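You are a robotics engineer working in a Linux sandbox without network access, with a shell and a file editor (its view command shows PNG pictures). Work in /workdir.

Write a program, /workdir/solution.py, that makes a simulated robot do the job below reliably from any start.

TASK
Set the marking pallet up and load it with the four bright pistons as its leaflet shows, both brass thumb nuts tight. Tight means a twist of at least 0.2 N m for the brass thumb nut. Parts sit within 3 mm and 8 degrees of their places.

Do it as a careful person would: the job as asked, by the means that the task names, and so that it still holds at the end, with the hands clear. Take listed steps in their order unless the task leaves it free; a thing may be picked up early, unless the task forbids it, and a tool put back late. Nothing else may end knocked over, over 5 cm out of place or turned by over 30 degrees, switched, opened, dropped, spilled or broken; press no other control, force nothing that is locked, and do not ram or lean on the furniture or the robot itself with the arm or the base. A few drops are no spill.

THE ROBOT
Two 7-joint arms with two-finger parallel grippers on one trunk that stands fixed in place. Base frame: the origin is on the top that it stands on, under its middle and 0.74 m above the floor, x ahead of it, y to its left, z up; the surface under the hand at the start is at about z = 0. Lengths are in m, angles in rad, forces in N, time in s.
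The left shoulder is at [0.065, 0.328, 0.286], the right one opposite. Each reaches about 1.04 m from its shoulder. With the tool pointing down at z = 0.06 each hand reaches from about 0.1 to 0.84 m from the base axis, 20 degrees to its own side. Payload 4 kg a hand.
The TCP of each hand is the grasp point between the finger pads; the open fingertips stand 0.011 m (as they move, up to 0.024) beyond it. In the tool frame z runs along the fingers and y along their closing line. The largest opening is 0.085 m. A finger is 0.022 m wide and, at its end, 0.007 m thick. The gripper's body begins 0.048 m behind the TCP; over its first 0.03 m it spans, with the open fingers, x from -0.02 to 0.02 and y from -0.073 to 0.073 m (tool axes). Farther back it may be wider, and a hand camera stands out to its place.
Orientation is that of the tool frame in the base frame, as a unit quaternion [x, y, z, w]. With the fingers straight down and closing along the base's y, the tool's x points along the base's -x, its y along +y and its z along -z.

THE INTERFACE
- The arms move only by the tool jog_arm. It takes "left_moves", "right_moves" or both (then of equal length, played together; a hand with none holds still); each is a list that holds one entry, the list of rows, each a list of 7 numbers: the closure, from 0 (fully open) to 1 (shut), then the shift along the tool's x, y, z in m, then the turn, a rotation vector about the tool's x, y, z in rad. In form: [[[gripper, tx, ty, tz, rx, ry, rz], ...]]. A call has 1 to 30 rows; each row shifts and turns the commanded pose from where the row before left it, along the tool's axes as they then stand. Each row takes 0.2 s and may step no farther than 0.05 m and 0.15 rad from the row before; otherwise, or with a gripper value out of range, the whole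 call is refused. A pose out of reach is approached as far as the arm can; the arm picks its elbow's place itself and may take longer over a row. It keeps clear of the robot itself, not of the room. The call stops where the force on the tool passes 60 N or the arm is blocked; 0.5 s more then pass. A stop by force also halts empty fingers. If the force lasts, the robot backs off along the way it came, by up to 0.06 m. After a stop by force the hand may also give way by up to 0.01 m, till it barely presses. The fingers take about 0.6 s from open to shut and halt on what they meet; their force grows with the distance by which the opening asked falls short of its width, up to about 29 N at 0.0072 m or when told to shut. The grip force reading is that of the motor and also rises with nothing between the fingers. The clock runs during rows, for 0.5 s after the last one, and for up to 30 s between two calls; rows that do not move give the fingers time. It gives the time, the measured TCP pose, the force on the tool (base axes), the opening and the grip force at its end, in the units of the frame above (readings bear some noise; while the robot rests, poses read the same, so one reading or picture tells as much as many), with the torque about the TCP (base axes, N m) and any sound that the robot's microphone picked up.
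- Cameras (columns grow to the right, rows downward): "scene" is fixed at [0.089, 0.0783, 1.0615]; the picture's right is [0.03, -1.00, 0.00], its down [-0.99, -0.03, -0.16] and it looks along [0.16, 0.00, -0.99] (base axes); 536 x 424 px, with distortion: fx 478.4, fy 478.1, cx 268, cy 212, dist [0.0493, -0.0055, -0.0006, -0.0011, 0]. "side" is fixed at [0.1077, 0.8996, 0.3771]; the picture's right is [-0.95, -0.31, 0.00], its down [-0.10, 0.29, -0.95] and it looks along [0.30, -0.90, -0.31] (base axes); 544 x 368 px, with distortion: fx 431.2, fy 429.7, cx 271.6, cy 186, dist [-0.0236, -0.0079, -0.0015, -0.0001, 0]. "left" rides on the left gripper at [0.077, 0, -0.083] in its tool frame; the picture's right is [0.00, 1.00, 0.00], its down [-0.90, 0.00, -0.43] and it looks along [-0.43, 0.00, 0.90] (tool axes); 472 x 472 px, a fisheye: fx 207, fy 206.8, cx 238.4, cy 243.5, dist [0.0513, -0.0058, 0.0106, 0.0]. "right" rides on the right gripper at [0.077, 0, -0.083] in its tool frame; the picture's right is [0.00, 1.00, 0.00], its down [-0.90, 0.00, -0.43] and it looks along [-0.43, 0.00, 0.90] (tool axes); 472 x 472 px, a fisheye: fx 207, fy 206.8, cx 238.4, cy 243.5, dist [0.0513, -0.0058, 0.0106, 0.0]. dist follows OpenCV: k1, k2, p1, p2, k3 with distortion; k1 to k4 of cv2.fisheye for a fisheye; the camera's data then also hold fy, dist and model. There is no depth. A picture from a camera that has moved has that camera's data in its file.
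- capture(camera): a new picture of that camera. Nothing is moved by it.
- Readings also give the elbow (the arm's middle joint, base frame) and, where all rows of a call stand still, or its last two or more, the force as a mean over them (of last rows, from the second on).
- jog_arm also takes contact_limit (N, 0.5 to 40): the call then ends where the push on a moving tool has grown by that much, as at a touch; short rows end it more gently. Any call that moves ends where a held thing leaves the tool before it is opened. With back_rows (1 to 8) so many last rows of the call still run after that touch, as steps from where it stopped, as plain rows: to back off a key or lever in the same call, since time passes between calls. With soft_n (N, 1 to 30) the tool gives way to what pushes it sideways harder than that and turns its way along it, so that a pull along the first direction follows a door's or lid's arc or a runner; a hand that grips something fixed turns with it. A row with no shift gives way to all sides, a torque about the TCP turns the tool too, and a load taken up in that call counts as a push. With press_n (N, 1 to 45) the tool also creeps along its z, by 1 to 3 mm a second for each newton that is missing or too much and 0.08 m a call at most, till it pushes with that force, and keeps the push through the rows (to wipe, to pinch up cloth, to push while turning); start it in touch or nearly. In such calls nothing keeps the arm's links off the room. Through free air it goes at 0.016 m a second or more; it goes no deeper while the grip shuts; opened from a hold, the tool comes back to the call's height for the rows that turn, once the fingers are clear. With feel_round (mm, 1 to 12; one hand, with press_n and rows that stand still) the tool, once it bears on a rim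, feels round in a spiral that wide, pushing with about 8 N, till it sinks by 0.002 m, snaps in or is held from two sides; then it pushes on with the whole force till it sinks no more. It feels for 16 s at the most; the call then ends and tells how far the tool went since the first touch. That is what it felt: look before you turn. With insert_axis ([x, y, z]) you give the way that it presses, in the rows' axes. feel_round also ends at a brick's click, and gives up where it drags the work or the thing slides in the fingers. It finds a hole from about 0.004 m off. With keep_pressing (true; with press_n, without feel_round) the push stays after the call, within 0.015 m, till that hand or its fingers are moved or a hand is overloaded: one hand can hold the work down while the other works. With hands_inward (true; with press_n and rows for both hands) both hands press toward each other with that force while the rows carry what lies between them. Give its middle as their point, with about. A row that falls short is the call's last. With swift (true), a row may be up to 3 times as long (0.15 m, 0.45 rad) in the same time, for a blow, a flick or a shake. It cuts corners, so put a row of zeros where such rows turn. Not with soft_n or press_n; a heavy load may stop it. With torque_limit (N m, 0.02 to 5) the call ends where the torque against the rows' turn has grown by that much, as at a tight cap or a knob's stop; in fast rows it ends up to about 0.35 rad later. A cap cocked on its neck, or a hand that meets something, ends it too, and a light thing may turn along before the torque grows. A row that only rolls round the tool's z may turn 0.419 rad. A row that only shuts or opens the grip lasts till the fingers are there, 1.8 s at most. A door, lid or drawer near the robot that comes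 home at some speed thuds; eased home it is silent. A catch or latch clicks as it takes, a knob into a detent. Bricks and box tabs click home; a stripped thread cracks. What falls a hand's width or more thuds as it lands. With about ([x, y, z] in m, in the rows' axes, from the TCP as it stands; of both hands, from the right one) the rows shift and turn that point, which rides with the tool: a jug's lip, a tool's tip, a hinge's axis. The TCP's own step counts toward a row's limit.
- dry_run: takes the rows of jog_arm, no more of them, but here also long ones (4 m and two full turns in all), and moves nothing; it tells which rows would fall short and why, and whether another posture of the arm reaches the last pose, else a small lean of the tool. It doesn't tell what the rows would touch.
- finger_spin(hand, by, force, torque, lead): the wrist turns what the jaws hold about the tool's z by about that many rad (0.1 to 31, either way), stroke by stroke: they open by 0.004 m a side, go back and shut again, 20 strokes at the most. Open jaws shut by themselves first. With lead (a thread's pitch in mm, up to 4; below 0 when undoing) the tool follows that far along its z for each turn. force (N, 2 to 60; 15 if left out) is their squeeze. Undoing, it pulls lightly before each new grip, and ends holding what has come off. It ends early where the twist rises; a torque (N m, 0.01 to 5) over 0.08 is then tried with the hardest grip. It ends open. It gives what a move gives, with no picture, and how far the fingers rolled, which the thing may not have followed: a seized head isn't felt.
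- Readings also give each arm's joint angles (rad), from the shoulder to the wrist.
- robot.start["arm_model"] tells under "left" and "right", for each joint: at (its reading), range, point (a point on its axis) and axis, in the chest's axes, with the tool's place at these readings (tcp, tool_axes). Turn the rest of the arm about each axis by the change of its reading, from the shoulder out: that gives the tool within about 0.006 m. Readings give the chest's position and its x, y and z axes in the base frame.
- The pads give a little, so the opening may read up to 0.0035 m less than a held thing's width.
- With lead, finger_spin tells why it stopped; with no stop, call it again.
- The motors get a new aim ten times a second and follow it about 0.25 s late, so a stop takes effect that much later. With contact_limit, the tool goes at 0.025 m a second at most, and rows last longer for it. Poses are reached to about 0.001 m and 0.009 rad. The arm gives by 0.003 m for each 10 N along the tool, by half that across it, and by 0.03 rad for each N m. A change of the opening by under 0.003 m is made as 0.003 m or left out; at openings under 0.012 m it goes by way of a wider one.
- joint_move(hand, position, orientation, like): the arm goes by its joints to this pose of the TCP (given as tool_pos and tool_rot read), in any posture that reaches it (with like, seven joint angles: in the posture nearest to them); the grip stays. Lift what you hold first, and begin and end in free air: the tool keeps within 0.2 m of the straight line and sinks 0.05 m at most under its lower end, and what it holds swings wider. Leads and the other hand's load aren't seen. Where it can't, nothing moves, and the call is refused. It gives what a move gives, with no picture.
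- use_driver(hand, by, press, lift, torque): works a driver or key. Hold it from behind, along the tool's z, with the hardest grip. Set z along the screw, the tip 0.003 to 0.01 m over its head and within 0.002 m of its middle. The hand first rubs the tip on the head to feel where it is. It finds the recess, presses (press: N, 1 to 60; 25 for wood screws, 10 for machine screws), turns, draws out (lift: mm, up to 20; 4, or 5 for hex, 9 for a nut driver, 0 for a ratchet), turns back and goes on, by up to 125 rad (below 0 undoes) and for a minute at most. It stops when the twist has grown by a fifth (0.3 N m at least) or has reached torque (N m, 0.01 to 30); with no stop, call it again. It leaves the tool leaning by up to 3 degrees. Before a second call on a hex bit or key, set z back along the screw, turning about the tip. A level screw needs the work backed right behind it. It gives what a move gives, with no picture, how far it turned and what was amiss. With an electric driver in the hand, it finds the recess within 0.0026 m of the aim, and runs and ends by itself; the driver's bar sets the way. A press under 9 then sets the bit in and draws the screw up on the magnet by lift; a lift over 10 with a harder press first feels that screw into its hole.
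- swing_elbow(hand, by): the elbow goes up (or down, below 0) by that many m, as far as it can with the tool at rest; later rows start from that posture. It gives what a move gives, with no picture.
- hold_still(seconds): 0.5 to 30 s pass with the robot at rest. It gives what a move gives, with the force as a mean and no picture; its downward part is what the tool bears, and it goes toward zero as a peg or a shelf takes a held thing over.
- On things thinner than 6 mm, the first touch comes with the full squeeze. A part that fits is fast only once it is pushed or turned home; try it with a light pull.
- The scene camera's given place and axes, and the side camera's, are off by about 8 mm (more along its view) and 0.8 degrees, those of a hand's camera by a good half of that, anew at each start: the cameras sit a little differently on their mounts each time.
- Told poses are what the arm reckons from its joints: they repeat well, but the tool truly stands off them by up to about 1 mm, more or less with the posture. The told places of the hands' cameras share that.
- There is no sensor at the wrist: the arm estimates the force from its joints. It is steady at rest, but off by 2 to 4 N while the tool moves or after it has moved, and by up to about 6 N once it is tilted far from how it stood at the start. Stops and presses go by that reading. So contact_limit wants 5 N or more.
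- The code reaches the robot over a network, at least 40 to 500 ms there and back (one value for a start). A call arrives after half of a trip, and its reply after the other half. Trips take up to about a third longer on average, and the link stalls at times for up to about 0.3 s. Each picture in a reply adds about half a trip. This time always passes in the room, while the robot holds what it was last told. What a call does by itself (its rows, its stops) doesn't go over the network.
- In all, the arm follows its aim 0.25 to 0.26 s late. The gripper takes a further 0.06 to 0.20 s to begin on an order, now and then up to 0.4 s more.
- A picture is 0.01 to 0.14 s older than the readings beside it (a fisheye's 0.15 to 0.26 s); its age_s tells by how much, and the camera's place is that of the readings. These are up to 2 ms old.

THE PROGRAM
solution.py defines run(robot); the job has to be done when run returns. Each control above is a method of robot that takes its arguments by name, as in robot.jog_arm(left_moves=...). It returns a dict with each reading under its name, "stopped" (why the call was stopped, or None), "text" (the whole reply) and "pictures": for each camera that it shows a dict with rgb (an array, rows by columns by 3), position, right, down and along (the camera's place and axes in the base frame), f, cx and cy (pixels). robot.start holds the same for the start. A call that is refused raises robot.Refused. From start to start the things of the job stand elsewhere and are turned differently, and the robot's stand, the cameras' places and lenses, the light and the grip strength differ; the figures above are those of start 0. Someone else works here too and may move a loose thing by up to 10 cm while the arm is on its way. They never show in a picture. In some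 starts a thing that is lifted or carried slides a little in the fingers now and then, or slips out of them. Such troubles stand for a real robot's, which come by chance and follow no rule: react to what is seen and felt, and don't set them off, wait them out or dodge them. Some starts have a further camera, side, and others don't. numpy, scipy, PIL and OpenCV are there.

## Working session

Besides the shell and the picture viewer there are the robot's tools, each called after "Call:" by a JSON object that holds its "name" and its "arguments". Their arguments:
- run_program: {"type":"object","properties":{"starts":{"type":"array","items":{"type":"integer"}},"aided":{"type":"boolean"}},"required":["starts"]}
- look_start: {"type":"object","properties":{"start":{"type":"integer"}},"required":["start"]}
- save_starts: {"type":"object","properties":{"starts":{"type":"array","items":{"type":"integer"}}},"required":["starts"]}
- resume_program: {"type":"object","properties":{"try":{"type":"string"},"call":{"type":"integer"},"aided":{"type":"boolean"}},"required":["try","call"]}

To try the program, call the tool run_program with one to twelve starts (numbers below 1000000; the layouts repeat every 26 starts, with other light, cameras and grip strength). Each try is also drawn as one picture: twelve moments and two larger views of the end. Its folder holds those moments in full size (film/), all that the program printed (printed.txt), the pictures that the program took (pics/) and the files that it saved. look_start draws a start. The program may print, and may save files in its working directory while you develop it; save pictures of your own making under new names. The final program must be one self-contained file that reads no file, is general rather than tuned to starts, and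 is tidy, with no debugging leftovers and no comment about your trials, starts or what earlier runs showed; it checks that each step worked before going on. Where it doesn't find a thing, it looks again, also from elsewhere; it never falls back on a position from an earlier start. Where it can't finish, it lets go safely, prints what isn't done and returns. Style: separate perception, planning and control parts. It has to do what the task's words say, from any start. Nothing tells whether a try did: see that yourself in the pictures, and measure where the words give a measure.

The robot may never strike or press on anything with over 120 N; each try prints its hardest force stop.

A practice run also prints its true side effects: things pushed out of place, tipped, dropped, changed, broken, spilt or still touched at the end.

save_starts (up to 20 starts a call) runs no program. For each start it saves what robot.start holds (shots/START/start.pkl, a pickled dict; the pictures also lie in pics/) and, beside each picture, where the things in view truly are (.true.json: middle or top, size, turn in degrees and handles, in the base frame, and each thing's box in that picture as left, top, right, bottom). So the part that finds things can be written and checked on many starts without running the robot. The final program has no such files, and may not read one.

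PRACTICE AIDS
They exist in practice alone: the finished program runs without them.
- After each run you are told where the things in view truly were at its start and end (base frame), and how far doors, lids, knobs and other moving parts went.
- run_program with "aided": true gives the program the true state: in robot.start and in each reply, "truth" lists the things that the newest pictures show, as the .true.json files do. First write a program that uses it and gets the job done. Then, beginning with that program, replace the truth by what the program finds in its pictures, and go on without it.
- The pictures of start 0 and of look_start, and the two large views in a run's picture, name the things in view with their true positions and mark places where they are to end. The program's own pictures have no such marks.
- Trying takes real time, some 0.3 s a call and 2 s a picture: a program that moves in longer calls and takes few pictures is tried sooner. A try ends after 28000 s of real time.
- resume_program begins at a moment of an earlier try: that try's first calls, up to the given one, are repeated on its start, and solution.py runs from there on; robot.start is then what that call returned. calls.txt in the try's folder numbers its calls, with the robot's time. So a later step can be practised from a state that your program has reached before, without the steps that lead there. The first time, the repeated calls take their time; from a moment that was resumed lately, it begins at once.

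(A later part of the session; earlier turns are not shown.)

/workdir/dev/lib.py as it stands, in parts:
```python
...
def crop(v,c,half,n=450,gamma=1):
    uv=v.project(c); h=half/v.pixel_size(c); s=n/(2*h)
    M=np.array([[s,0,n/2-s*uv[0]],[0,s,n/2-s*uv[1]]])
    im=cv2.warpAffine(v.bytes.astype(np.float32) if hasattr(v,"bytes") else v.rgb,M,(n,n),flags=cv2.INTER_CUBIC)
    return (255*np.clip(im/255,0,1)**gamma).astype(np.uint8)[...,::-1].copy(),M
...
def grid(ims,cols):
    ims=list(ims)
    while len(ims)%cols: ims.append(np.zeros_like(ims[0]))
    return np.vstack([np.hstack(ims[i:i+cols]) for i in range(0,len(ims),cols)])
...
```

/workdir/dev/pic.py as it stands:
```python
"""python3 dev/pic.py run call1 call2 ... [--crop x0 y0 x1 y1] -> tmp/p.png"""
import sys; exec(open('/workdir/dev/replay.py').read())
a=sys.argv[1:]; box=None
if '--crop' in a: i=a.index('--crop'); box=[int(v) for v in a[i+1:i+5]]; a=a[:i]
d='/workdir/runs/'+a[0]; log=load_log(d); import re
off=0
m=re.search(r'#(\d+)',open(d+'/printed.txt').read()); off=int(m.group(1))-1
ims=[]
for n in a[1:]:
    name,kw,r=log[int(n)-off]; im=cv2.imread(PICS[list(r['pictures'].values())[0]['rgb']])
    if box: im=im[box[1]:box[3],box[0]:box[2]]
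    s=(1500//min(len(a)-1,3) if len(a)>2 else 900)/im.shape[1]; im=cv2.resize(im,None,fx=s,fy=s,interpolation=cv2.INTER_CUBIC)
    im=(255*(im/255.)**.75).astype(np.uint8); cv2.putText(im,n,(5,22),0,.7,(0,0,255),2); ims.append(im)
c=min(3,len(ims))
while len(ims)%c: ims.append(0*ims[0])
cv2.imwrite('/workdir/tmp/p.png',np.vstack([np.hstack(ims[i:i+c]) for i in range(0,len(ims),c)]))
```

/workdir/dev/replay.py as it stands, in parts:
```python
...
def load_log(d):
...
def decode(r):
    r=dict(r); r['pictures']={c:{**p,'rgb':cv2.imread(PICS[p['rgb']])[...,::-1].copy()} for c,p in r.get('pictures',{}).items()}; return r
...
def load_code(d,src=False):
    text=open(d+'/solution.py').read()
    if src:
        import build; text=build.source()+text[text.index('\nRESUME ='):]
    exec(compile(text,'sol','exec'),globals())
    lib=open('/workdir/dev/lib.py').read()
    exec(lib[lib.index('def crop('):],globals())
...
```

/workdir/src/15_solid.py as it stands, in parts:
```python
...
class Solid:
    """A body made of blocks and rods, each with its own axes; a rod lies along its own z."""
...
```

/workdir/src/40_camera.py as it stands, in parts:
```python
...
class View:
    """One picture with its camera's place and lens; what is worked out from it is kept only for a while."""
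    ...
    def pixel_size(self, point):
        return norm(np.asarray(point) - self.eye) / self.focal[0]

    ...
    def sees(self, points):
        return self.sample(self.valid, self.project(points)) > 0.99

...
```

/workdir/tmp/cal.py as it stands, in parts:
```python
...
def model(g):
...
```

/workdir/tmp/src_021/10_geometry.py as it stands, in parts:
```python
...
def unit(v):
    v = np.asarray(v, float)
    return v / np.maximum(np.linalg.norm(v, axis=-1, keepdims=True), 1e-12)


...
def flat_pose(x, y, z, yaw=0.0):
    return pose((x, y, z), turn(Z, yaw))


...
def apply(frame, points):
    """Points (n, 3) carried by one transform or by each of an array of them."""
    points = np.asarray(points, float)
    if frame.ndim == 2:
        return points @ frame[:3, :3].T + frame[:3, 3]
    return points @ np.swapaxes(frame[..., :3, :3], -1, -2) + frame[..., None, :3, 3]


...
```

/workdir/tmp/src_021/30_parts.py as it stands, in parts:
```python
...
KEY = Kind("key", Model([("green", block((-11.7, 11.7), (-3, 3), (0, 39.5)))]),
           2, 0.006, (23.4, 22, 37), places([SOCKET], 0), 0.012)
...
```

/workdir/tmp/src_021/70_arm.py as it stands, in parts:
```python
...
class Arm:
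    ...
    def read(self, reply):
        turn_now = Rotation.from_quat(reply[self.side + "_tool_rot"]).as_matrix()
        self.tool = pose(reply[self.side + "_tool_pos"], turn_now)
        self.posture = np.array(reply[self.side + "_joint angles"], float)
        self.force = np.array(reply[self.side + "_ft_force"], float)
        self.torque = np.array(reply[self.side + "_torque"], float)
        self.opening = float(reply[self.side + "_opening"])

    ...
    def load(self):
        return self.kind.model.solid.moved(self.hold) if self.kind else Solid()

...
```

```bash
cd /workdir && sed -n '/#236 /,/#445 /p' runs/021_start9/printed.txt | grep -v "joint\|capture\|STATE" | sed 's/; the commanded pose is now the measured one//; s/l jog_a//; s/stopped in row//' | cut -c1-150 | grep -v "^  #[0-9]*   \[" | head -150
```

```text
     held sup 0.65 n 259 shift [-0.  -0.7  0. ] rot [ 0.2  0.7 -0.2]
     pallet sup 0.92 n 260 d [-0.2 -1.1  0.1] r [-0.1 -0.1 -0.1]
  #239  {'contact_limit': 12} [295.7 593.2  97.8] e[-0.8 -0.8 -0.1] F[ 1.7  0.1 -2. ] op 51.6 t 499 
     held sup 0.74 n 262 shift [-0.  -0.2  0.2] rot [ 0.4 -0.2 -0.2]
     pallet sup 0.90 n 206 d [-0.2  0.3  0.5] r [-0.1 -0.1 -0. ]
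  #242  {'contact_limit': 8.0} [295.2 593.6  86. ] e[-1.2 -0.4 14.9] F[ 0.7  1.1 -1.5] op 51.6 t 502  5: TOUCH
  #243  {'press_n': 10, 'feel_round': 3.0} [297.4 595.7  73.1] e[  1.    1.7 -12.9] F[-2.6  0.2  7. ] op 51.6 t 521 went: [0.0016, 0.0011, -0.0002]
  #244  {'contact_limit': 8.0} [297.4 595.7  73.1] e[0. 0. 2.] F[-3.  -1.1  9.6] op 51.6 t 522 
     seated wide piston (292.5 599.5 23.7) yaw -3.2 tilt 0.5 sc 0.79 gr 0.86 S vs release d [ 1.   0.7 -0.3] r [0.5 0.1 0. ] vs goal d [-1.  -0.7 -0.3
     pallet sup 0.91 n 238 d [ 0.  -0.1 -0.1] r [-0.1 -0.1  0. ]
== PICK narrow piston (268.8 331.9 0.0) yaw -20.1 tilt 0.0 sc 0.99 gr 0.53 S left cost 1.3 pitch 22 goal 3.9s
     focus narrow piston (268.7 331.8 0.0) yaw -18.1 tilt 0.0 sc 0.90 gr 0.89 S d [ 0.  -0.1  0. ] r [0.  0.  1.9]
  #253  {'contact_limit': 9} [270.2 336.7  42.9] e[-0.4 -0.3 -0.7] F[-0.3  0.7  1.1] op 70.1 t 544 
     focus narrow piston (268.6 331.7 0.0) yaw -18.1 tilt 0.0 sc 0.92 gr 0.60 S d [-0.1 -0.2  0. ] r [-0. -0. -0.]
== PUT (286.9 519.0 31.0) yaw -3.3 tilt 0.0 cost 0.6
     held sup 0.82 n 222 shift [ 0.2 -0.8 -0.2] rot [-0.1  0.1  0. ]
     pallet sup 0.84 n 273 d [-0.   1.3 -0. ] r [ 0.2 -0.1  0.1]
  #261  {'contact_limit': 12} [288.2 524.7  98.4] e[-0.2 -0.5 -0.4] F[-0.4 -2.2  0.7] op 43.9 t 559 
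     held sup 0.83 n 225 shift [0.3 0.2 0.2] rot [ 0.2 -0.1 -0.1]
     pallet sup 0.83 n 174 d [-0.2  0.   0. ] r [ 0.2 -0.1 -0.1]
  #264  {'contact_limit': 8.0} [288.2 524.9  74.1] e[ 0.1 -0.1  2. ] F[-1.7 -1.5  5.6] op 43.9 t 563 
     seated narrow piston (287.6 520.9 31.1) yaw -3.2 tilt 0.2 sc 0.80 gr 0.88 S vs release d [0.6 0.6 0.1] r [ 0.2 -0.1 -0. ] vs goal d [0.6 0.6 0.1]
     pallet sup 0.84 n 217 d [ 0.1 -0.1 -0.2] r [ 0.1 -0.1  0. ]
== PICK narrow piston (465.0 508.0 -0.0) yaw -50.0 tilt 0.0 sc 0.98 gr 1.42 S left cost 0.3 pitch 0 goal 0.1s
     focus narrow piston (465.8 508.2 -0.0) yaw -49.9 tilt 0.0 sc 1.04 gr 0.88 S d [0.4 0.8 0. ] r [-0.   0.   0.1]
  #273  {'contact_limit': 9} [465.5 508.5  43.9] e[-0.3  0.3  0.3] F[ 0.2 -0.2  1.4] op 70.3 t 607 
     focus narrow piston (465.7 508.2 -0.0) yaw -50.8 tilt 0.0 sc 0.91 gr 0.59 S d [-0.  -0.1 -0. ] r [-0.   0.  -0.9]
== PUT (211.6 604.6 31.0) yaw -3.2 tilt 0.0 cost 0.3
     held sup 0.79 n 219 shift [-0.  -0.3 -0.7] rot [ 0.2 -0.4  0. ]
     pallet sup 0.92 n 214 d [0.1 0.3 0.8] r [ 0.1 -0.1 -0.1]
  #281  {'contact_limit': 12} [211.7 605.1  98.5] e[-0.2  0.4 -0.7] F[ 1.7 -1.5 -1.4] op 43.9 t 621 
     held sup 0.75 n 218 shift [-0.   0.1 -0.4] rot [0. 0. 0.]
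     pallet sup 0.91 n 180 d [-0.2 -0.1  0.8] r [ 0.2 -0.1  0.1]
  #284  {'contact_limit': 8.0} [211.6 605.6  74.8] e[-0.1  0.9  3. ] F[-0.4 -1.7  6.1] op 43.9 t 625 
     seated narrow piston (211.7 605.7 31.2) yaw -3.2 tilt 0.2 sc 0.51 gr 0.95 S vs release d [0.1 1.  0.2] r [ 0.2  0.1 -0. ] vs goal d [-0.1 -1.   0
     pallet sup 0.93 n 192 d [-0.1  0.2  0.7] r [ 0.2 -0.1 -0. ]
     focus key (459.9 743.9 20.0) yaw 90.5 tilt 0.0 sc 0.91 gr 0.85 S d [-0.4  0.9 39.5] r [-179.5   13.7    0. ]
== PICK key (459.9 743.9 20.0) yaw 90.5 tilt 0.0 sc 0.91 gr 0.85 S left cost 0.3 pitch 0 goal 0.9s
     focus key (461.1 743.8 20.0) yaw 89.6 tilt 0.0 sc 0.87 gr 0.97 S d [-0.1 -1.2  0. ] r [ 0.  -0.  -0.8]
  #296  {'contact_limit': 9} [460.9 744.1  65.2] e[-0.2  0.3 -0.7] F[ 0.7 -1.8 -0.6] op 31.9 t 649 
     focus key (459.4 743.0 20.0) yaw 89.8 tilt 0.0 sc 0.71 gr 0.68 S d [-0.8  1.7  0. ] r [-0.   0.   0.2]
  #298  {'contact_limit': 9} [459.6 742.5  65.4] e[ 0.2 -0.5 -0.5] F[ 1.6 -2.5  0.8] op 31.9 t 656 
== PUT (330.4 473.9 18.0) yaw -3.2 tilt 0.0 cost 0.3
     held sup 0.53 n 64 shift [-0.  -0.4  0.6] rot [ 0.2 -0.1 -0.5]
     pallet sup 0.91 n 212 d [ 0.7 -0.8 -0.2] r [ 0. -0.  0.]
  #305  {'contact_limit': 12} [330.4 473.4  91.3] e[0.3 0.1 8.3] F[-1.3 -1.7  1.1] op 6.0 t 671  17: TOUCH
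     held sup 0.51 n 77 shift [ 0.1 -0.8 -0.2] rot [-0.1 -0.  -0.8]
     pallet sup 0.92 n 170 d [-0.4 -0.3  0.2] r [ 0. -0.  0.]
  #308  {'contact_limit': 8.0} [330.5 472.9  79.4] e[ 0.7  0.5 17.6] F[-1.3 -0.9  1. ] op 6.0 t 674  6: TOUCH
  #309  {'press_n': 10, 'feel_round': 3.0} [332.6 472.6  67. ] e[  2.8   0.2 -12.4] F[ 0.4 -2.3  0.7] op 6.0 t 680 went: [0.0025, 0.0003, -0.0115] |  
  #310  {'contact_limit': 8.0} [332.5 472.6  67. ] e[-0.1  0.   5.2] F[-0.9 -1.2  1.8] op 6.0 t 682  2: TOUCH
  #311  {'press_n': 10, 'feel_round': 3.0} [332.3 472.9  66.6] e[-0.3  0.3 -0.4] F[-3.2 -3.   8.7] op 6.0 t 699 went: [-0.0003, 0.0002, -0.0003]
  #312  {'contact_limit': 8.0} [332.1 472.9  66.7] e[-0.2  0.   4.9] F[-0.6 -3.5  0.8] op 6.0 t 701  2: TOUCH
== PUT (330.7 473.6 18.0) yaw -3.2 tilt 0.0 cost 0.0
     held sup 0.71 n 76 shift [-0.1  0.1 -0.1] rot [-0.5  0.2  2.1]
     pallet sup 0.92 n 215 d [ 0.6 -0.1 -0.2] r [-0. -0. -0.]
  #318  {'contact_limit': 12} [330.6 472.6  82.7] e[ 0.4  0.4 -0. ] F[-0.2 -2.6  0.8] op 6.0 t 711 
     held sup 0.73 n 76 shift [-0.3  0.1 -1.7] rot [-0.5 -0.5  0.2]
     pallet sup 0.91 n 169 d [-0.3  0.2  0.1] r [-0.  -0.  -0.1]
  #321  {'contact_limit': 8.0} [330.1 472.5  78.1] e[-0.   0.3 18.1] F[ 0.3 -2.2  0.5] op 6.0 t 714  3: TOUCH
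  #322  {'press_n': 10, 'feel_round': 3.0} [331.3 471.6  66.5] e[  1.2  -0.6 -11.6] F[-0.2 -1.5  0.6] op 6.0 t 718 went: [0.0011, -0.0013, -0.0116] | 
  #323  {'contact_limit': 8.0} [331.6 471.6  66.5] e[0.3 0.  6.5] F[ 0.4 -1.2 -0.5] op 6.0 t 720  3: TOUCH
  #324  {'press_n': 10, 'feel_round': 3.0} [330.5 473.6  66.6] e[-0.8  2.   0.1] F[ 2.3 -4.   2.4] op 6.0 t 726 went: [-0.0013, 0.0019, 0.0] |  2: it 
  #325  {'contact_limit': 8.0} [330.5 473.5  66.6] e[ 0.  -0.1  6.6] F[ 1.8 -3.8  1.7] op 6.0 t 727  3: TOUCH
== PUT (330.7 473.5 18.0) yaw -3.2 tilt 0.0 cost 0.0
     held sup 0.71 n 76 shift [-0.1 -0.3 -0.1] rot [ 0.  -0.2 -0.5]
     pallet sup 0.92 n 212 d [ 0.3 -0.2 -0.2] r [-0. -0. -0.]
  #331  {'contact_limit': 12} [330.7 471.4  80.6] e[ 0.4 -0.4 -0.3] F[ 0.  -1.4  0.9] op 6.0 t 769 
     held sup 0.66 n 77 shift [-0.2  0.2  0.5] rot [-0.2 -0.2  1.1]
     pallet sup 0.91 n 163 d [-0.3  0.2 -0. ] r [ 0. -0. -0.]
  #334  {'contact_limit': 8.0} [330.5 471.8  78.4] e[ 0.2 -0.2 18. ] F[ 0.8 -1.5  0.2] op 6.0 t 802  3: TOUCH
  #335  {'press_n': 10, 'feel_round': 3.0} [330.5 473.1  66.5] e[  0.2   1.1 -11.9] F[ 3.  -2.8  8.2] op 6.0 t 820 went: [-0.0009, 0.0013, 0.0001]
  #336  {'contact_limit': 8.0} [330.1 473.   66.6] e[-0.4 -0.1  6.2] F[ 1.4 -2.1  2.5] op 6.0 t 822  3: TOUCH
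  #337  {'press_n': 10, 'feel_round': 3.0} [329.1 471.3  66.4] e[-1.4 -1.8 -0.2] F[ 2.8 -1.9  8.7] op 6.0 t 839 went: [-0.0012, -0.0019, -0.0001]
  #338  {'contact_limit': 8.0} [329.2 471.3  66.5] e[0.1 0.  6.1] F[1.6 0.5 3.3] op 6.0 t 840  2: TOUCH
== PUT (460.0 500.0 -0.0) yaw -45.0 tilt 0.0 cost 0.2
     held sup 0.70 n 76 shift [-0.3  0.2 -0.8] rot [ 0.1 -1.3 -1.3]
     pallet sup 0.84 n 184 d [ 0.8 -0.5  0.1] r [-0.   0.  -0.1]
  #344  {'contact_limit': 12} [458.2 499.5  51.7] e[-0.6  0.   1.1] F[ 1.1 -2.1  0.8] op 6.0 t 854 
     held sup 0.67 n 74 shift [-0.1 -0.2  1.9] rot [ 0.4 -0.7 -1.7]
     pallet sup 0.77 n 50 d [-1.9  0.2  0. ] r [ 0.  -0.   0.2]
  #346  {'contact_limit': 8.0} [458.7 499.9  48.6] e[-0.1  0.4  9.1] F[ 0.3 -0.7  0.6] op 6.0 t 856  4: TOUCH
     seated key (459.7 501.2 3.0) yaw -44.2 tilt 1.0 sc 0.73 gr 0.97 S vs release d [-0.2 -0.  -0.1] r [ 0.1  0.  -1. ] vs goal 
     focus key (459.8 501.4 3.0) yaw -45.1 tilt 1.0 sc 0.77 gr 0.88 S d [-0.1  0.1 -0. ] r [ 0.   0.  -0.9]
== PICK key (459.8 501.4 3.0) yaw -45.1 tilt 1.0 sc 0.77 gr 0.88 S left cost 0.1 pitch 0 goal 0.0s
     focus key (459.1 501.2 -0.0) yaw 137.4 tilt 0.0 sc 0.71 gr 0.99 S d [-0.3 -0.6 -3. ] r [   1.2   -0.9 -177.5]
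  #355  {'contact_limit': 9} [459.3 501.   45.5] e[ 0.2 -0.2 -0.4] F[-0.9 -1.1  1.7] op 31.9 t 870 
     focus key (458.5 502.0 -0.0) yaw 136.3 tilt 0.0 sc 0.87 gr 0.67 S d [ 1.  -0.1  0. ] r [-0. -0. -1.]
== PUT (330.8 473.2 18.0) yaw 176.7 tilt 0.0 cost 0.1
     held sup 0.78 n 35 shift [ 0.1 -0.5 -0. ] rot [-0.1  0.8 -0.7]
     pallet sup 0.92 n 213 d [-0.1  0.  -0. ] r [ 0. -0.  0.]
  #363  {'contact_limit': 12} [332.1 472.5  82.2] e[-0.1 -0.1 -0.3] F[ 0.9 -2.  -1.4] op 6.0 t 883 
     held sup 0.75 n 63 shift [-0.  -0.7  0.4] rot [0.  0.5 1.4]
     pallet sup 0.92 n 168 d [-0.5  0.4  0.2] r [ 0. -0. -0.]
  #366  {'contact_limit': 8.0} [332.6 472.6  75.5] e[ 0.4  0.6 13.7] F[ 0.6 -0.8  0.5] op 6.0 t 886  4: TOUCH
  #367  {'press_n': 10, 'feel_round': 3.0} [330.  472.6  63.6] e[ -2.2   0.6 -11.9] F[ 1.9 -1.9  2.5] op 6.0 t 891 went: [-0.0024, 0.0001, -0.0121] | 
  #368  {'contact_limit': 8.0} [330.1 472.7  63.5] e[0.1 0.1 1.7] F[ 0.9 -2.3  6.7] op 6.0 t 892 
     seated key (329.3 473.3 18.2) yaw 175.8 tilt 0.1 sc 0.85 gr 0.96 S vs release d [1.2 0.1 0.2] r [ 0.1  0.  -0.9] vs goal d [-1.2 -0.1  0.2] r [-0
     pallet sup 0.88 n 242 d [-0.3  0.2 -0.1] r [ 0.1 -0.1  0. ]
== PICK spacer sleeve (438.3 870.5 20.0) yaw 0.1 tilt 0.0 sc 0.99 gr 0.59 S left cost 0.5 pitch 8 goal 1.0s
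     focus spacer sleeve (438.2 870.7 20.0) yaw 0.0 tilt 0.0 sc 0.98 gr 1.00 S d [-0.1  0.2  0. ] r [ 0.  0. -0.]
  #377  {'contact_limit': 9} [437.1 869.4  76.5] e[ 0.3  0.1 -0.3] F[ 0.9 -2.7  0.5] op 42.8 t 909 
     focus spacer sleeve (438.2 870.6 20.0) yaw 0.1 tilt 0.0 sc 1.05 gr 0.70 S d [ 0.  -0.1  0. ] r [ 0.  -0.   0.1]
== PUT (337.2 557.2 18.0) yaw -152.9 tilt 0.0 cost 0.4
     held sup 0.84 n 71 shift [-0.4  0.  -1. ] rot [ 0.1 -0.7  0. ]
     pallet sup 0.89 n 301 d [ 0.2 -0.3  0.4] r [0. 0. 0.]
  #385  {'contact_limit': 12} [337.7 558.5 152.6] e[-0.1 -0.   0.1] F[ 0.1 -1.4 -0.7] op 17.5 t 925 
     held sup 0.80 n 69 shift [-0.2 -0.4  0.4] rot [ 0.2 -0.1  0. ]
     pallet sup 0.90 n 278 d [ 0.2 -0.   0.4] r [0. 0. 0.]
  #388  {'contact_limit': 8.0} [337.4 557.9 130.1] e[-0.2 -0.6 58.2] F[ 1.6 -2.   2. ] op 17.5 t 929  8: TOUCH
  #389  {'press_n': 10, 'feel_round': 3.0} [337.5 558.5  74.3] e[ -0.1  -0.  -55.8] F[ 0.6 -1.1  0.6] op 17.3 t 934 went: [0.0002, 0.0006, -0.0558] | 
  #390  {'contact_limit': 8.0} [337.8 558.7  74.3] e[0.3 0.2 2.4] F[ 0.1 -1.5  4.7] op 17.3 t 936 
     seated spacer sleeve (337.2 557.7 17.8) yaw -152.8 tilt 0.1 sc 0.93 gr 1.03 S vs release d [-0.1 -0.6 -0.2] r [-0.1 -0.  -0. ] vs goal d [-0.2  0
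     pallet sup 0.91 n 288 d [-0.4 -0.1  0.4] r [ 0.1  0.1 -0. ]
== PICK spacer sleeve (438.4 822.8 20.0) yaw -2.0 tilt 0.0 sc 0.98 gr 0.54 S left cost 0.4 pitch 8 goal 0.2s
     focus spacer sleeve (438.9 823.4 20.0) yaw -2.0 tilt 0.0 sc 0.96 gr 0.99 S d [0.5 0.7 0. ] r [-0. -0. -0.]
  #399  {'contact_limit': 9} [437.9 821.7  76.8] e[-0.5  0.2  0. ] F[ 1.7 -1.2 -1.5] op 43.2 t 950 
     focus spacer sleeve (438.4 822.8 20.0) yaw -2.4 tilt 0.0 sc 1.02 gr 0.68 S d [-0.5 -0.6  0. ] r [ 0.  -0.  -0.4]
== PUT (161.5 567.1 18.0) yaw 159.2 tilt 0.0 cost 0.4
     held sup 0.85 n 85 shift [ 0.1 -0.4  0.7] rot [-0.3  0.5  0.1]
     pallet sup 0.93 n 243 d [0.4 0.7 0.7] r [ 0.1 -0.2  0. ]
  #407  {'contact_limit': 12} [163.5 569.  154.4] e[ 0.3  0.4 -0.1] F[-0.1 -2.1 -1.7] op 18.0 t 967 
     held sup 0.88 n 86 shift [-0.3 -0.1 -0.1] rot [-0.1 -0.1  0. ]
     pallet sup 0.94 n 221 d [-0.3 -0.2  0.7] r [ 0.1 -0.2  0.1]
  #410  {'contact_limit': 8.0} [163.5 568.9 145.9] e[ 0.1  0.2 72.6] F[ 1.1 -1.2  0.7] op 18.0 t 970  4: TOUCH
  #411  {'press_n': 10, 'feel_round': 3.0} [161.7 566.8  74.6] e[ -1.7  -1.9 -71.3] F[-0.4 -0.6  2. ] op 18.0 t 978 went: [-0.002, -0.0024, -0.0714] |
  #412  {'contact_limit': 8.0} [161.7 566.9  74.5] e[0.  0.1 1.2] F[-0.6 -0.8  4.1] op 18.0 t 979 
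     seated spacer sleeve (161.0 566.8 18.0) yaw 159.4 tilt 0.3 sc 0.91 gr 0.98 S vs release d [ 0.6  1.1 -0. ] r [0.1 0.2 0. ] vs goal d [-0.9 -0.9 -
     pallet sup 0.90 n 177 d [-0.5 -0.3  0.6] r [ 0.1 -0.1  0. ]
== INSPECT
     pallet sup 0.91 n 217 d [-0.4 -0.3 -0. ] r [ 0.1 -0.1 -0.1]
     pallet sup 0.92 n 215 d [ 0.2 -0.2  0.3] r [ 0. -0. -0.]
     seated index pin (293.3 642.0 24.1) yaw -166.7 tilt 0.2 sc 0.91 gr 1.24 S vs release d [-0.3 -0.5  0. ] r [ 0.1  0.1 -0. ] vs goal d [ 0.7 -0.1  
     seated index pin (293.6 641.8 24.1) yaw -166.7 tilt 0.2 sc 0.87 gr 1.24 S vs release d [-0.4 -0.2 -0. ] r [ 0.   0.1 -0. ] vs goal d [0.5 0.2 0.1
     seated index pin (213.7 646.5 24.0) yaw 42.2 tilt 0.4 sc 0.85 gr 1.24 S vs release d [-0.4 -0.5 -0.3] r [-0.  -0.2 -0. ] vs goal d [ 0.4 -0.   0.
     seated index pin (214.1 646.5 24.0) yaw 42.2 tilt 0.2 sc 0.70 gr 1.24 S vs release d [-0.2 -0.7 -0.3] r [0.1 0.1 0. ] vs goal d [ 0.1 -0.  -0. ] 
     seated index pin (284.1 478.4 24.0) yaw -165.7 tilt 0.1 sc 0.88 gr 1.24 S vs release d [ 0.8 -0.5 -0.3] r [0.  0.1 0. ] vs goal d [-0.6  0.2  0. 
     seated index pin (284.7 478.3 24.1) yaw -165.7 tilt 0.1 sc 0.83 gr 1.25 S vs release d [ 0.3 -0.3 -0.2] r [0.  0.1 0. ] vs goal d [-0.1  0.1  0.1
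     seated index pin (204.8 482.8 23.6) yaw 133.4 tilt 0.2 sc 0.86 gr 1.24 S vs release d [ 0.3  0.1 -0.1] r [ 0.  -0.1  0. ] vs goal d [-0.1  0.1 -0
     seated index pin (205.2 483.0 23.6) yaw 133.4 tilt 0.1 sc 0.76 gr 1.25 S vs release d [ 0.1 -0.4 -0.1] r [ 0.  -0.1  0. ] vs goal d [ 0.4  0.3 -0
     seated wide piston (207.2 523.9 22.5) yaw -3.2 tilt 0.3 sc 0.54 gr 1.20 S vs release d [ 0.1 -0.4 -1. ] r [-0.1  0.1  0.1] vs goal d [ 0.  -0.8 -
     seated wide piston (207.4 524.5 22.9) yaw -3.3 tilt 0.4 sc 0.50 gr 1.20 S vs release d [ 0.2  0.2 -0.5] r [ 0.2  0.1 -0.1] vs goal d [ 0.2 -0.1 -
     seated wide piston (292.4 600.3 23.6) yaw -3.5 tilt 0.7 sc 0.46 gr 1.20 S vs release d [-0.3 -0.4 -0.1] r [ 0.2 -0.3 -0.3] vs goal d [-0.7 -0.3 -
     seated wide piston (292.7 600.5 23.6) yaw -3.5 tilt 0.6 sc 0.65 gr 1.19 S vs release d [ 0.  -0.2 -0.1] r [ 0.1 -0.3 -0.2] vs goal d [-1.  -0.6 -
     seated narrow piston (287.2 520.3 31.2) yaw -3.3 tilt 0.1 sc 0.54 gr 1.16 S vs release d [-0.4 -0.4  0.1] r [-0. -0. -0.] vs goal d [0.1 0.1 0.2]
     seated narrow piston (287.8 520.3 31.3) yaw -3.3 tilt 0.3 sc 0.70 gr 1.16 S vs release d [ 0.1 -0.3  0.2] r [-0.4 -0.  -0. ] vs goal d [0.6 0.2 0
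     seated narrow piston (212.0 605.6 30.8) yaw -3.3 tilt 0.4 sc 0.65 gr 1.16 S vs release d [ 0.1  0.1 -0.4] r [ 0.2  0.  -0. ] vs goal d [-0.2 -1.1
     seated narrow piston (212.3 605.6 31.1) yaw -3.3 tilt 0.4 sc 0.59 gr 1.16 S vs release d [ 0.4  0.2 -0. ] r [ 0.2  0.  -0. ] vs goal d [-0.5 -1.1
     seated key (329.4 472.9 18.3) yaw 174.5 tilt 0.1 sc 0.79 gr 1.32 S vs release d [-0.1  0.6  0.1] r [-0.  -0.1 -1.4] vs goal d [-1.1 -0.7  0.3] r 
     seated key (330.0 473.2 18.4) yaw 175.3 tilt 0.0 sc 0.75 gr 1.33 S vs release d [-0.7  0.3  0.2] r [-0.1 -0.  -0.5] vs goal d [-0.5 -0.4  0.4] r 
```

```bash
cd /workdir && for r in runs/02[01]*; do awk -v R=$r '/== PICK/{buf=""; keep=($3=="index")} {buf=buf "\n" $0} /feel_round/&&keep&&!done[R buf]++{hit=1} /== STATE/{if(hit&&R!~/start25/){print R buf}; hit=0}' $r/printed.txt; done | grep -v "joint\|capture\|STATE\|pallet sup" | sed 's/; the commanded pose is now the measured one//; s/ jog_a//; s/stopped in row//; s/.contact_limit.: //' | cut -c1-140 | grep -v "^  #[0-9]* [lr]  \[" | head -120
```

```text
runs/020_start10
== PICK index pin (589.1 605.7 16.0) yaw 1.1 tilt 0.0 sc 0.91 gr 0.52 S left cost 1.8 pitch 8 goal 4.2s
     focus index pin (589.0 606.1 16.0) yaw 0.5 tilt 0.0 sc 0.95 gr 0.96 S d [-0.2  0.4  0. ] r [-0.  -0.  -0.5]
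  #173 l {9} [588.1 608.7  43.7] e[-0.2  0.1 -0.4] F[-2.1  1.6  2.2] op 40.4 t 364 
     focus index pin (589.8 605.4 16.0) yaw -0.6 tilt 0.0 sc 0.78 gr 0.67 S d [ 0.9 -0.7 -0. ] r [ 0.   0.  -1.1]
  #175 l {9} [589.2 608.2  43.6] e[ 0.   0.3 -0.5] F[-2.4  0.2  0.9] op 40.4 t 367 
== PUT (299.1 399.0 24.0) yaw -107.8 tilt 0.0 cost 1.1
     held sup 0.60 n 47 shift [0.2 0.5 1.3] rot [-0.  -0.2  0. ]
  #183 l {12} [302.4 398.8  76.6] e[ 0.4 -0.5  0.7] F[-0.1  0.9  0.8] op 13.6 t 382 
     held sup 0.56 n 42 shift [ 0.3 -0.2  0.9] rot [ 0.1  0.2 -0. ]
     tab hole off by [ 0.5 -0.1  0.1]
  #186 l {8.0} [303.7 399.   67.9] e[1.2 0.  2.6] F[-1.5 -0.7  5.7] op 13.6 t 384 
  #188 l {8.0} [303.6 399.1  68. ] e[ 1.6  0.1 16.2] F[-1.3  0.3  2.6] op 13.6 t 386  3: TOUCH
  #189 l {'press_n': 10, 'feel_round': 3.0} [299.9 399.9  52.1] e[ -2.1   0.9 -15.9] F[-0.8  0.9  1.8] op 13.6 t 393 went: [-0.0036, 0.0006,
  #190 l {8.0} [299.9 399.9  52.1] e[0.  0.  0.3] F[-1.3  1.   1.6] op 13.6 t 394 
     seated index pin (298.7 399.3 23.9) yaw -108.0 tilt 0.1 sc 0.83 gr 0.89 S vs release d [-0.2 -0.7 -0.1] r [ 0.1 -0.1 -0. ] vs goal d [-
runs/020_start4
== PICK index pin (291.6 642.1 16.0) yaw 0.2 tilt 0.0 sc 1.09 gr 0.74 S left cost 0.7 pitch 0 goal 1.4s
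     focus index pin (291.4 642.5 16.0) yaw -0.6 tilt 0.0 sc 1.04 gr 0.93 S d [-0.2  0.4  0. ] r [ 0.  -0.  -0.7]
  #131 l {9} [291.6 642.3  43.5] e[ 0.2 -0.2 -0.7] F[ 0.5  2.1 -1.4] op 39.7 t 324 
     focus index pin (291.5 642.4 16.0) yaw -1.0 tilt 0.0 sc 1.01 gr 0.63 S d [ 0.  -0.1  0. ] r [ 0.   0.  -0.4]
== PUT (444.1 305.4 24.0) yaw -62.3 tilt 0.0 cost 0.8
     held sup 0.78 n 43 shift [-0.2 -0.2  0.5] rot [ 0.  -0.6  0. ]
  #139 l {12} [444.8 305.7  75.4] e[0.8 0.2 0.4] F[-0.3  1.6 -0.9] op 13.6 t 340 
     held sup 0.74 n 43 shift [-0.1  0.1  0.1] rot [ 0.   0.1 -0. ]
     tab hole off by [ 0.2 -0.4 -0.4]
  #142 l {8.0} [444.9 305.2  67.7] e[0.7 0.  4.1] F[-1.2  1.2 -1.2] op 13.6 t 344  3: TOUCH
  #143 l {'press_n': 10, 'feel_round': 3.0} [443.7 307.6  61.6] e[-0.5  2.4 -6.1] F[-1.8  1.4 -0.8] op 13.6 t 348 went: [-0.0015, 0.0023, -0
  #144 l {8.0} [443.9 307.5  63.9] e[ 0.2 -0.1  0.3] F[-1.9  1.7 -1.5] op 13.6 t 350 
  #146 l {8.0} [443.6 307.3  61.7] e[ 0.1 -0.7 11.6] F[-2.2  2.8 -1.4] op 13.6 t 352  3: TOUCH
  #147 l {'press_n': 10, 'feel_round': 3.0} [444.3 304.6  51.9] e[ 0.8 -3.4 -9.8] F[-1.2  1.4  0.2] op 13.6 t 358 went: [0.0005, -0.0029, -0
  #148 l {8.0} [444.3 304.6  51.8] e[0.  0.  1.7] F[-2.2  1.4  4.3] op 13.6 t 359 
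     seated index pin (444.4 304.8 23.8) yaw -62.2 tilt 0.2 sc 0.87 gr 0.87 S vs release d [ 1.   0.1 -0.2] r [-0.1 -0.2 -0. ] vs goal d [-0
runs/021_start18
== PICK index pin (128.8 289.4 16.0) yaw 0.2 tilt 0.0 sc 0.99 gr 1.00 S left cost 4.0 pitch 40 goal 4.8s
     focus index pin (129.4 288.6 16.0) yaw -0.7 tilt 0.0 sc 1.06 gr 0.95 S d [ 0.5 -0.7  0. ] r [ 0.  -0.  -0.9]
  #187 l {9} [139.7 282.5  40.6] e[-0.8  0.3 -0.5] F[1.8 1.  1.9] op 39.7 t 564 
     focus index pin (129.4 288.5 16.0) yaw -1.1 tilt 0.0 sc 0.93 gr 0.65 S d [-0.  -0.1  0. ] r [ 0.  -0.  -0.5]
== PUT (261.9 100.6 24.0) yaw -106.1 tilt 0.0 cost 2.3
     held sup 0.65 n 53 shift [-0.5  0.5 -0.4] rot [-0.   0.6  0. ]
  #195 l {12} [254.   92.   71.1] e[0.5 0.7 0.2] F[-2.9 -2.5  0.9] op 13.7 t 579 
     held sup 0.59 n 56 shift [-0.3  0.2 -0.4] rot [ 0.  0. -0.]
     tab hole off by [ 0.4  0.  -0. ]
  #198 l {8.0} [254.8  91.7  64.3] e[0.8 0.5 5.4] F[-1.9 -2.9 -1. ] op 13.7 t 583  3: TOUCH
  #199 l {'press_n': 10, 'feel_round': 3.0} [251.6  89.6  47.8] e[ -2.4  -1.6 -16.5] F[-1.2 -4.1 -1. ] op 13.7 t 590 went: [-0.003, -0.0022,
  #200 l {8.0} [251.5  90.2  58.7] e[-0.1  0.6 -0.2] F[-1.  -3.3 -3.3] op 13.7 t 591 
  #202 l {8.0} [251.7  89.7  47.9] e[0.5 0.1 2.5] F[-0.5 -1.7 -0.3] op 13.7 t 594  5: TOUCH
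     seated index pin (261.3 99.8 23.8) yaw -106.2 tilt 0.3 sc 0.91 gr 0.77 S vs release d [ 0.6 -0.4 -0.2] r [-0.1  0.2  0. ] vs goal d [ 0
runs/021_start4
== PICK index pin (291.7 642.6 16.0) yaw -0.2 tilt 0.0 sc 1.05 gr 0.74 S left cost 0.8 pitch 0 goal 1.5s
     focus index pin (291.5 642.6 16.0) yaw 0.5 tilt 0.0 sc 1.04 gr 0.93 S d [-0.2  0.   0. ] r [0.  0.  0.7]
  #144 l {9} [291.6 642.3  43.7] e[ 0.1 -0.3 -0.5] F[ 1.9  1.8 -1. ] op 39.7 t 377 
     focus index pin (291.5 642.6 16.0) yaw 0.5 tilt 0.0 sc 1.00 gr 0.63 S d [-0.1 -0.1  0. ] r [-0.  0. -0.]
== PUT (440.9 225.8 24.0) yaw -61.5 tilt 0.0 cost 0.8
     held sup 0.72 n 42 shift [-0.2 -0.   0.6] rot [ 0.  -0.6  0. ]
  #153 l {12} [441.2 225.8  75.3] e[ 0.4 -0.1  0. ] F[ 0.1  1.2 -0.4] op 13.6 t 395 
     held sup 0.72 n 42 shift [-0.1  0.   0.3] rot [ 0.  -0.2 -0. ]
     tab hole off by [-0.1 -0.3 -0.2]
  #156 l {8.0} [442.  225.6  67.8] e[1.2 0.1 3.7] F[-1.1  1.5  6.4] op 13.6 t 398 
  #158 l {8.0} [441.9 225.6  67. ] e[ 1.1 -0.2 16.4] F[ 0.9  1.9 -1.9] op 13.6 t 400  3: TOUCH
  #159 l {'press_n': 10, 'feel_round': 3.0} [440.7 224.5  51.4] e[ -0.1  -1.3 -15.6] F[ 0.7  1.5 -0.2] op 13.6 t 411 went: [-0.0007, -0.0014
  #160 l {8.0} [440.7 224.4  51.3] e[ 0.  -0.1  0.7] F[0.2 1.5 1.7] op 13.6 t 412 
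     seated index pin (441.1 224.9 23.6) yaw -60.4 tilt 0.0 sc 0.73 gr 0.87 S vs release d [ 0.8 -0.4 -0.4] r [-0. -0. -0.] vs goal d [-0.9 
runs/021_start9
== PICK index pin (391.6 922.6 20.0) yaw -0.4 tilt 0.0 sc 0.89 gr 1.42 S left cost 1.7 pitch 15 goal 6.9s
     focus index pin (390.3 924.5 20.0) yaw 1.3 tilt 0.0 sc 1.03 gr 0.94 S d [-1.3  1.8  0. ] r [-0.  -0.   1.7]
  #185 l {9} [390.3 922.8  48.2] e[-0.  -0.3 -0.3] F[ 1.1 -1.2 -0.3] op 39.6 t 398 
     focus index pin (390.3 924.2 20.0) yaw 1.7 tilt 0.0 sc 0.96 gr 0.63 S d [-0.  -0.3  0. ] r [-0.   0.   0.4]
== PUT (204.5 482.5 24.0) yaw 133.5 tilt 0.0 cost 1.4
     held sup 0.61 n 54 shift [ 1.3 -0.6  4.2] rot [ 0.1 -0.2 -0. ]
  #194 l {12} [206.7 483.1  79.7] e[0.6 0.3 0.1] F[-0.8 -0.4 -0.3] op 13.7 t 416 
     held sup 0.74 n 59 shift [-0.2 -0.2  0.7] rot [-0.   0.4  0. ]
     tab hole off by [-0.9 -0.1 -0.3]
  #197 l {8.0} [205.8 482.9  68.3] e[ 0.2 -0.  -0.4] F[ 1.5 -1.6  1.1] op 13.7 t 418 
  #199 l {8.0} [207.6 483.2  65.9] e[ 1.1  0.2 10.7] F[-0.2 -2.   1.5] op 13.7 t 420  3: TOUCH
  #200 l {'press_n': 10, 'feel_round': 3.0} [205.5 482.8  55.8] e[ -1.   -0.2 -10.1] F[2.3 0.8 1.4] op 13.7 t 425 went: [-0.0022, -0.0005, -
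  #201 l {8.0} [205.5 482.8  55.7] e[0.  0.  0.5] F[2.  0.5 4. ] op 13.7 t 425 
     seated index pin (205.0 482.4 23.7) yaw 133.5 tilt 0.0 sc 0.77 gr 0.86 S vs release d [-0.2 -0.1 -0.3] r [-0. -0.  0.] vs goal d [ 0.2 
```

```bash
cd /workdir && python3 dev/pic.py 020_start10 318 321 327 --crop 178 170 298 330
```

```text
(no output)
```

View /workdir/tmp/p.png

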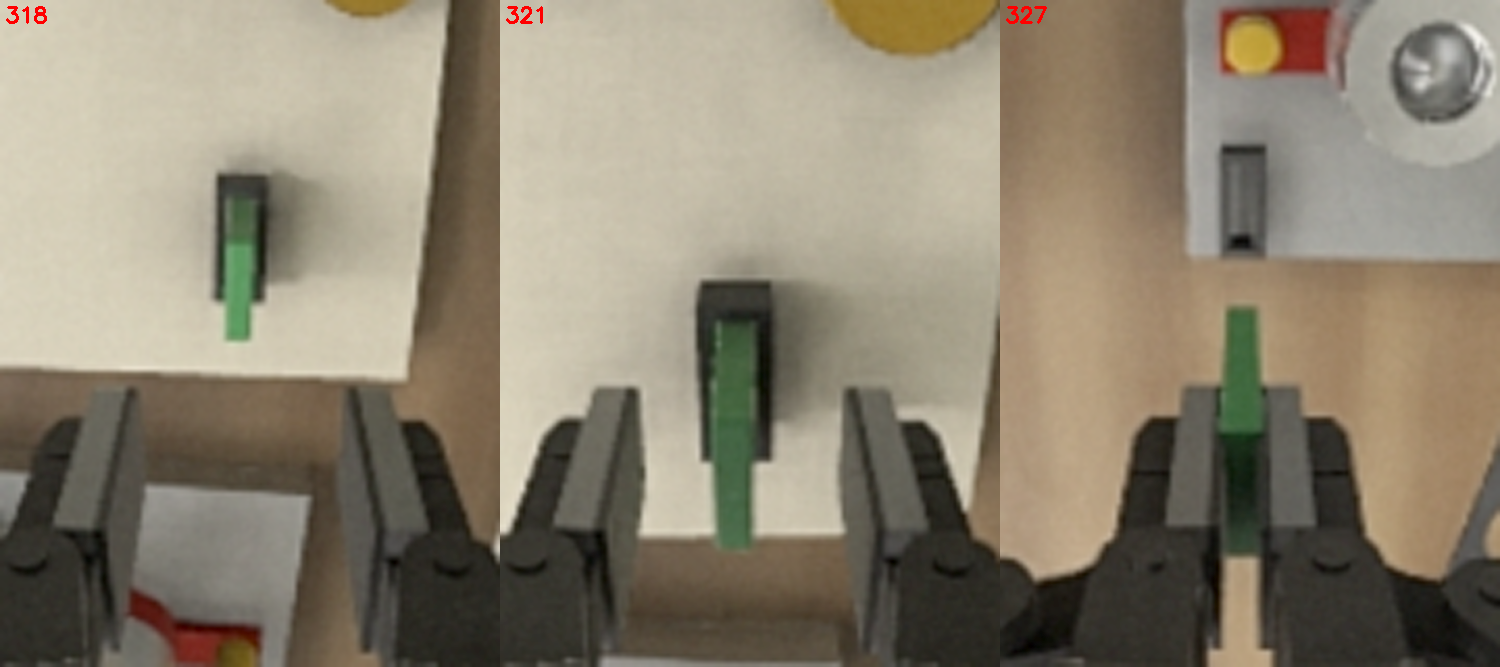

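```bash
cd /workdir && cat > /tmp/k.py <<'E'
exec(open('/workdir/dev/replay.py').read())
d='/workdir/runs/020_start10'; log=load_log(d)
load_code('/workdir/runs/021_start9',True)
st=pickle.load(open(d+'/state_336.pkl','rb')); mount=st['arms']['left']['mount']
F0=flat_pose(.4609,.5415,.02,np.radians(89)); F1=flat_pose(.2919,.2727,.018,np.radians(88.6))
c=[]
for n,(name,kw,r) in enumerate(log):
    if name!='capture': continue
    v=View(decode(r)['pictures']['left'],Solid()); v.frame=v.told@mount
    F=F0 if n<323 else F1
    if 323<=n<334: continue
    p=apply(F,KEY.model.middle)
    if v.sees(p): c.append((abs(unit(v.eye-p)@F[:3,1])/v.pixel_size(p),n,v,p))
c.sort(key=lambda x:-x[0])
cv2.imwrite('/workdir/tmp/p.png',grid([crop(v,p,.03,350,.8)[0] for _,n,v,p in c[:8]],4)); print([(n,round(s)) for s,n,_,_ in c[:8]])
E
python3 /tmp/k.py
```

```text
[(455, 562), (174, 503), (452, 486), (429, 437), (398, 419), (26, 400), (85, 396), (30, 384)]
```

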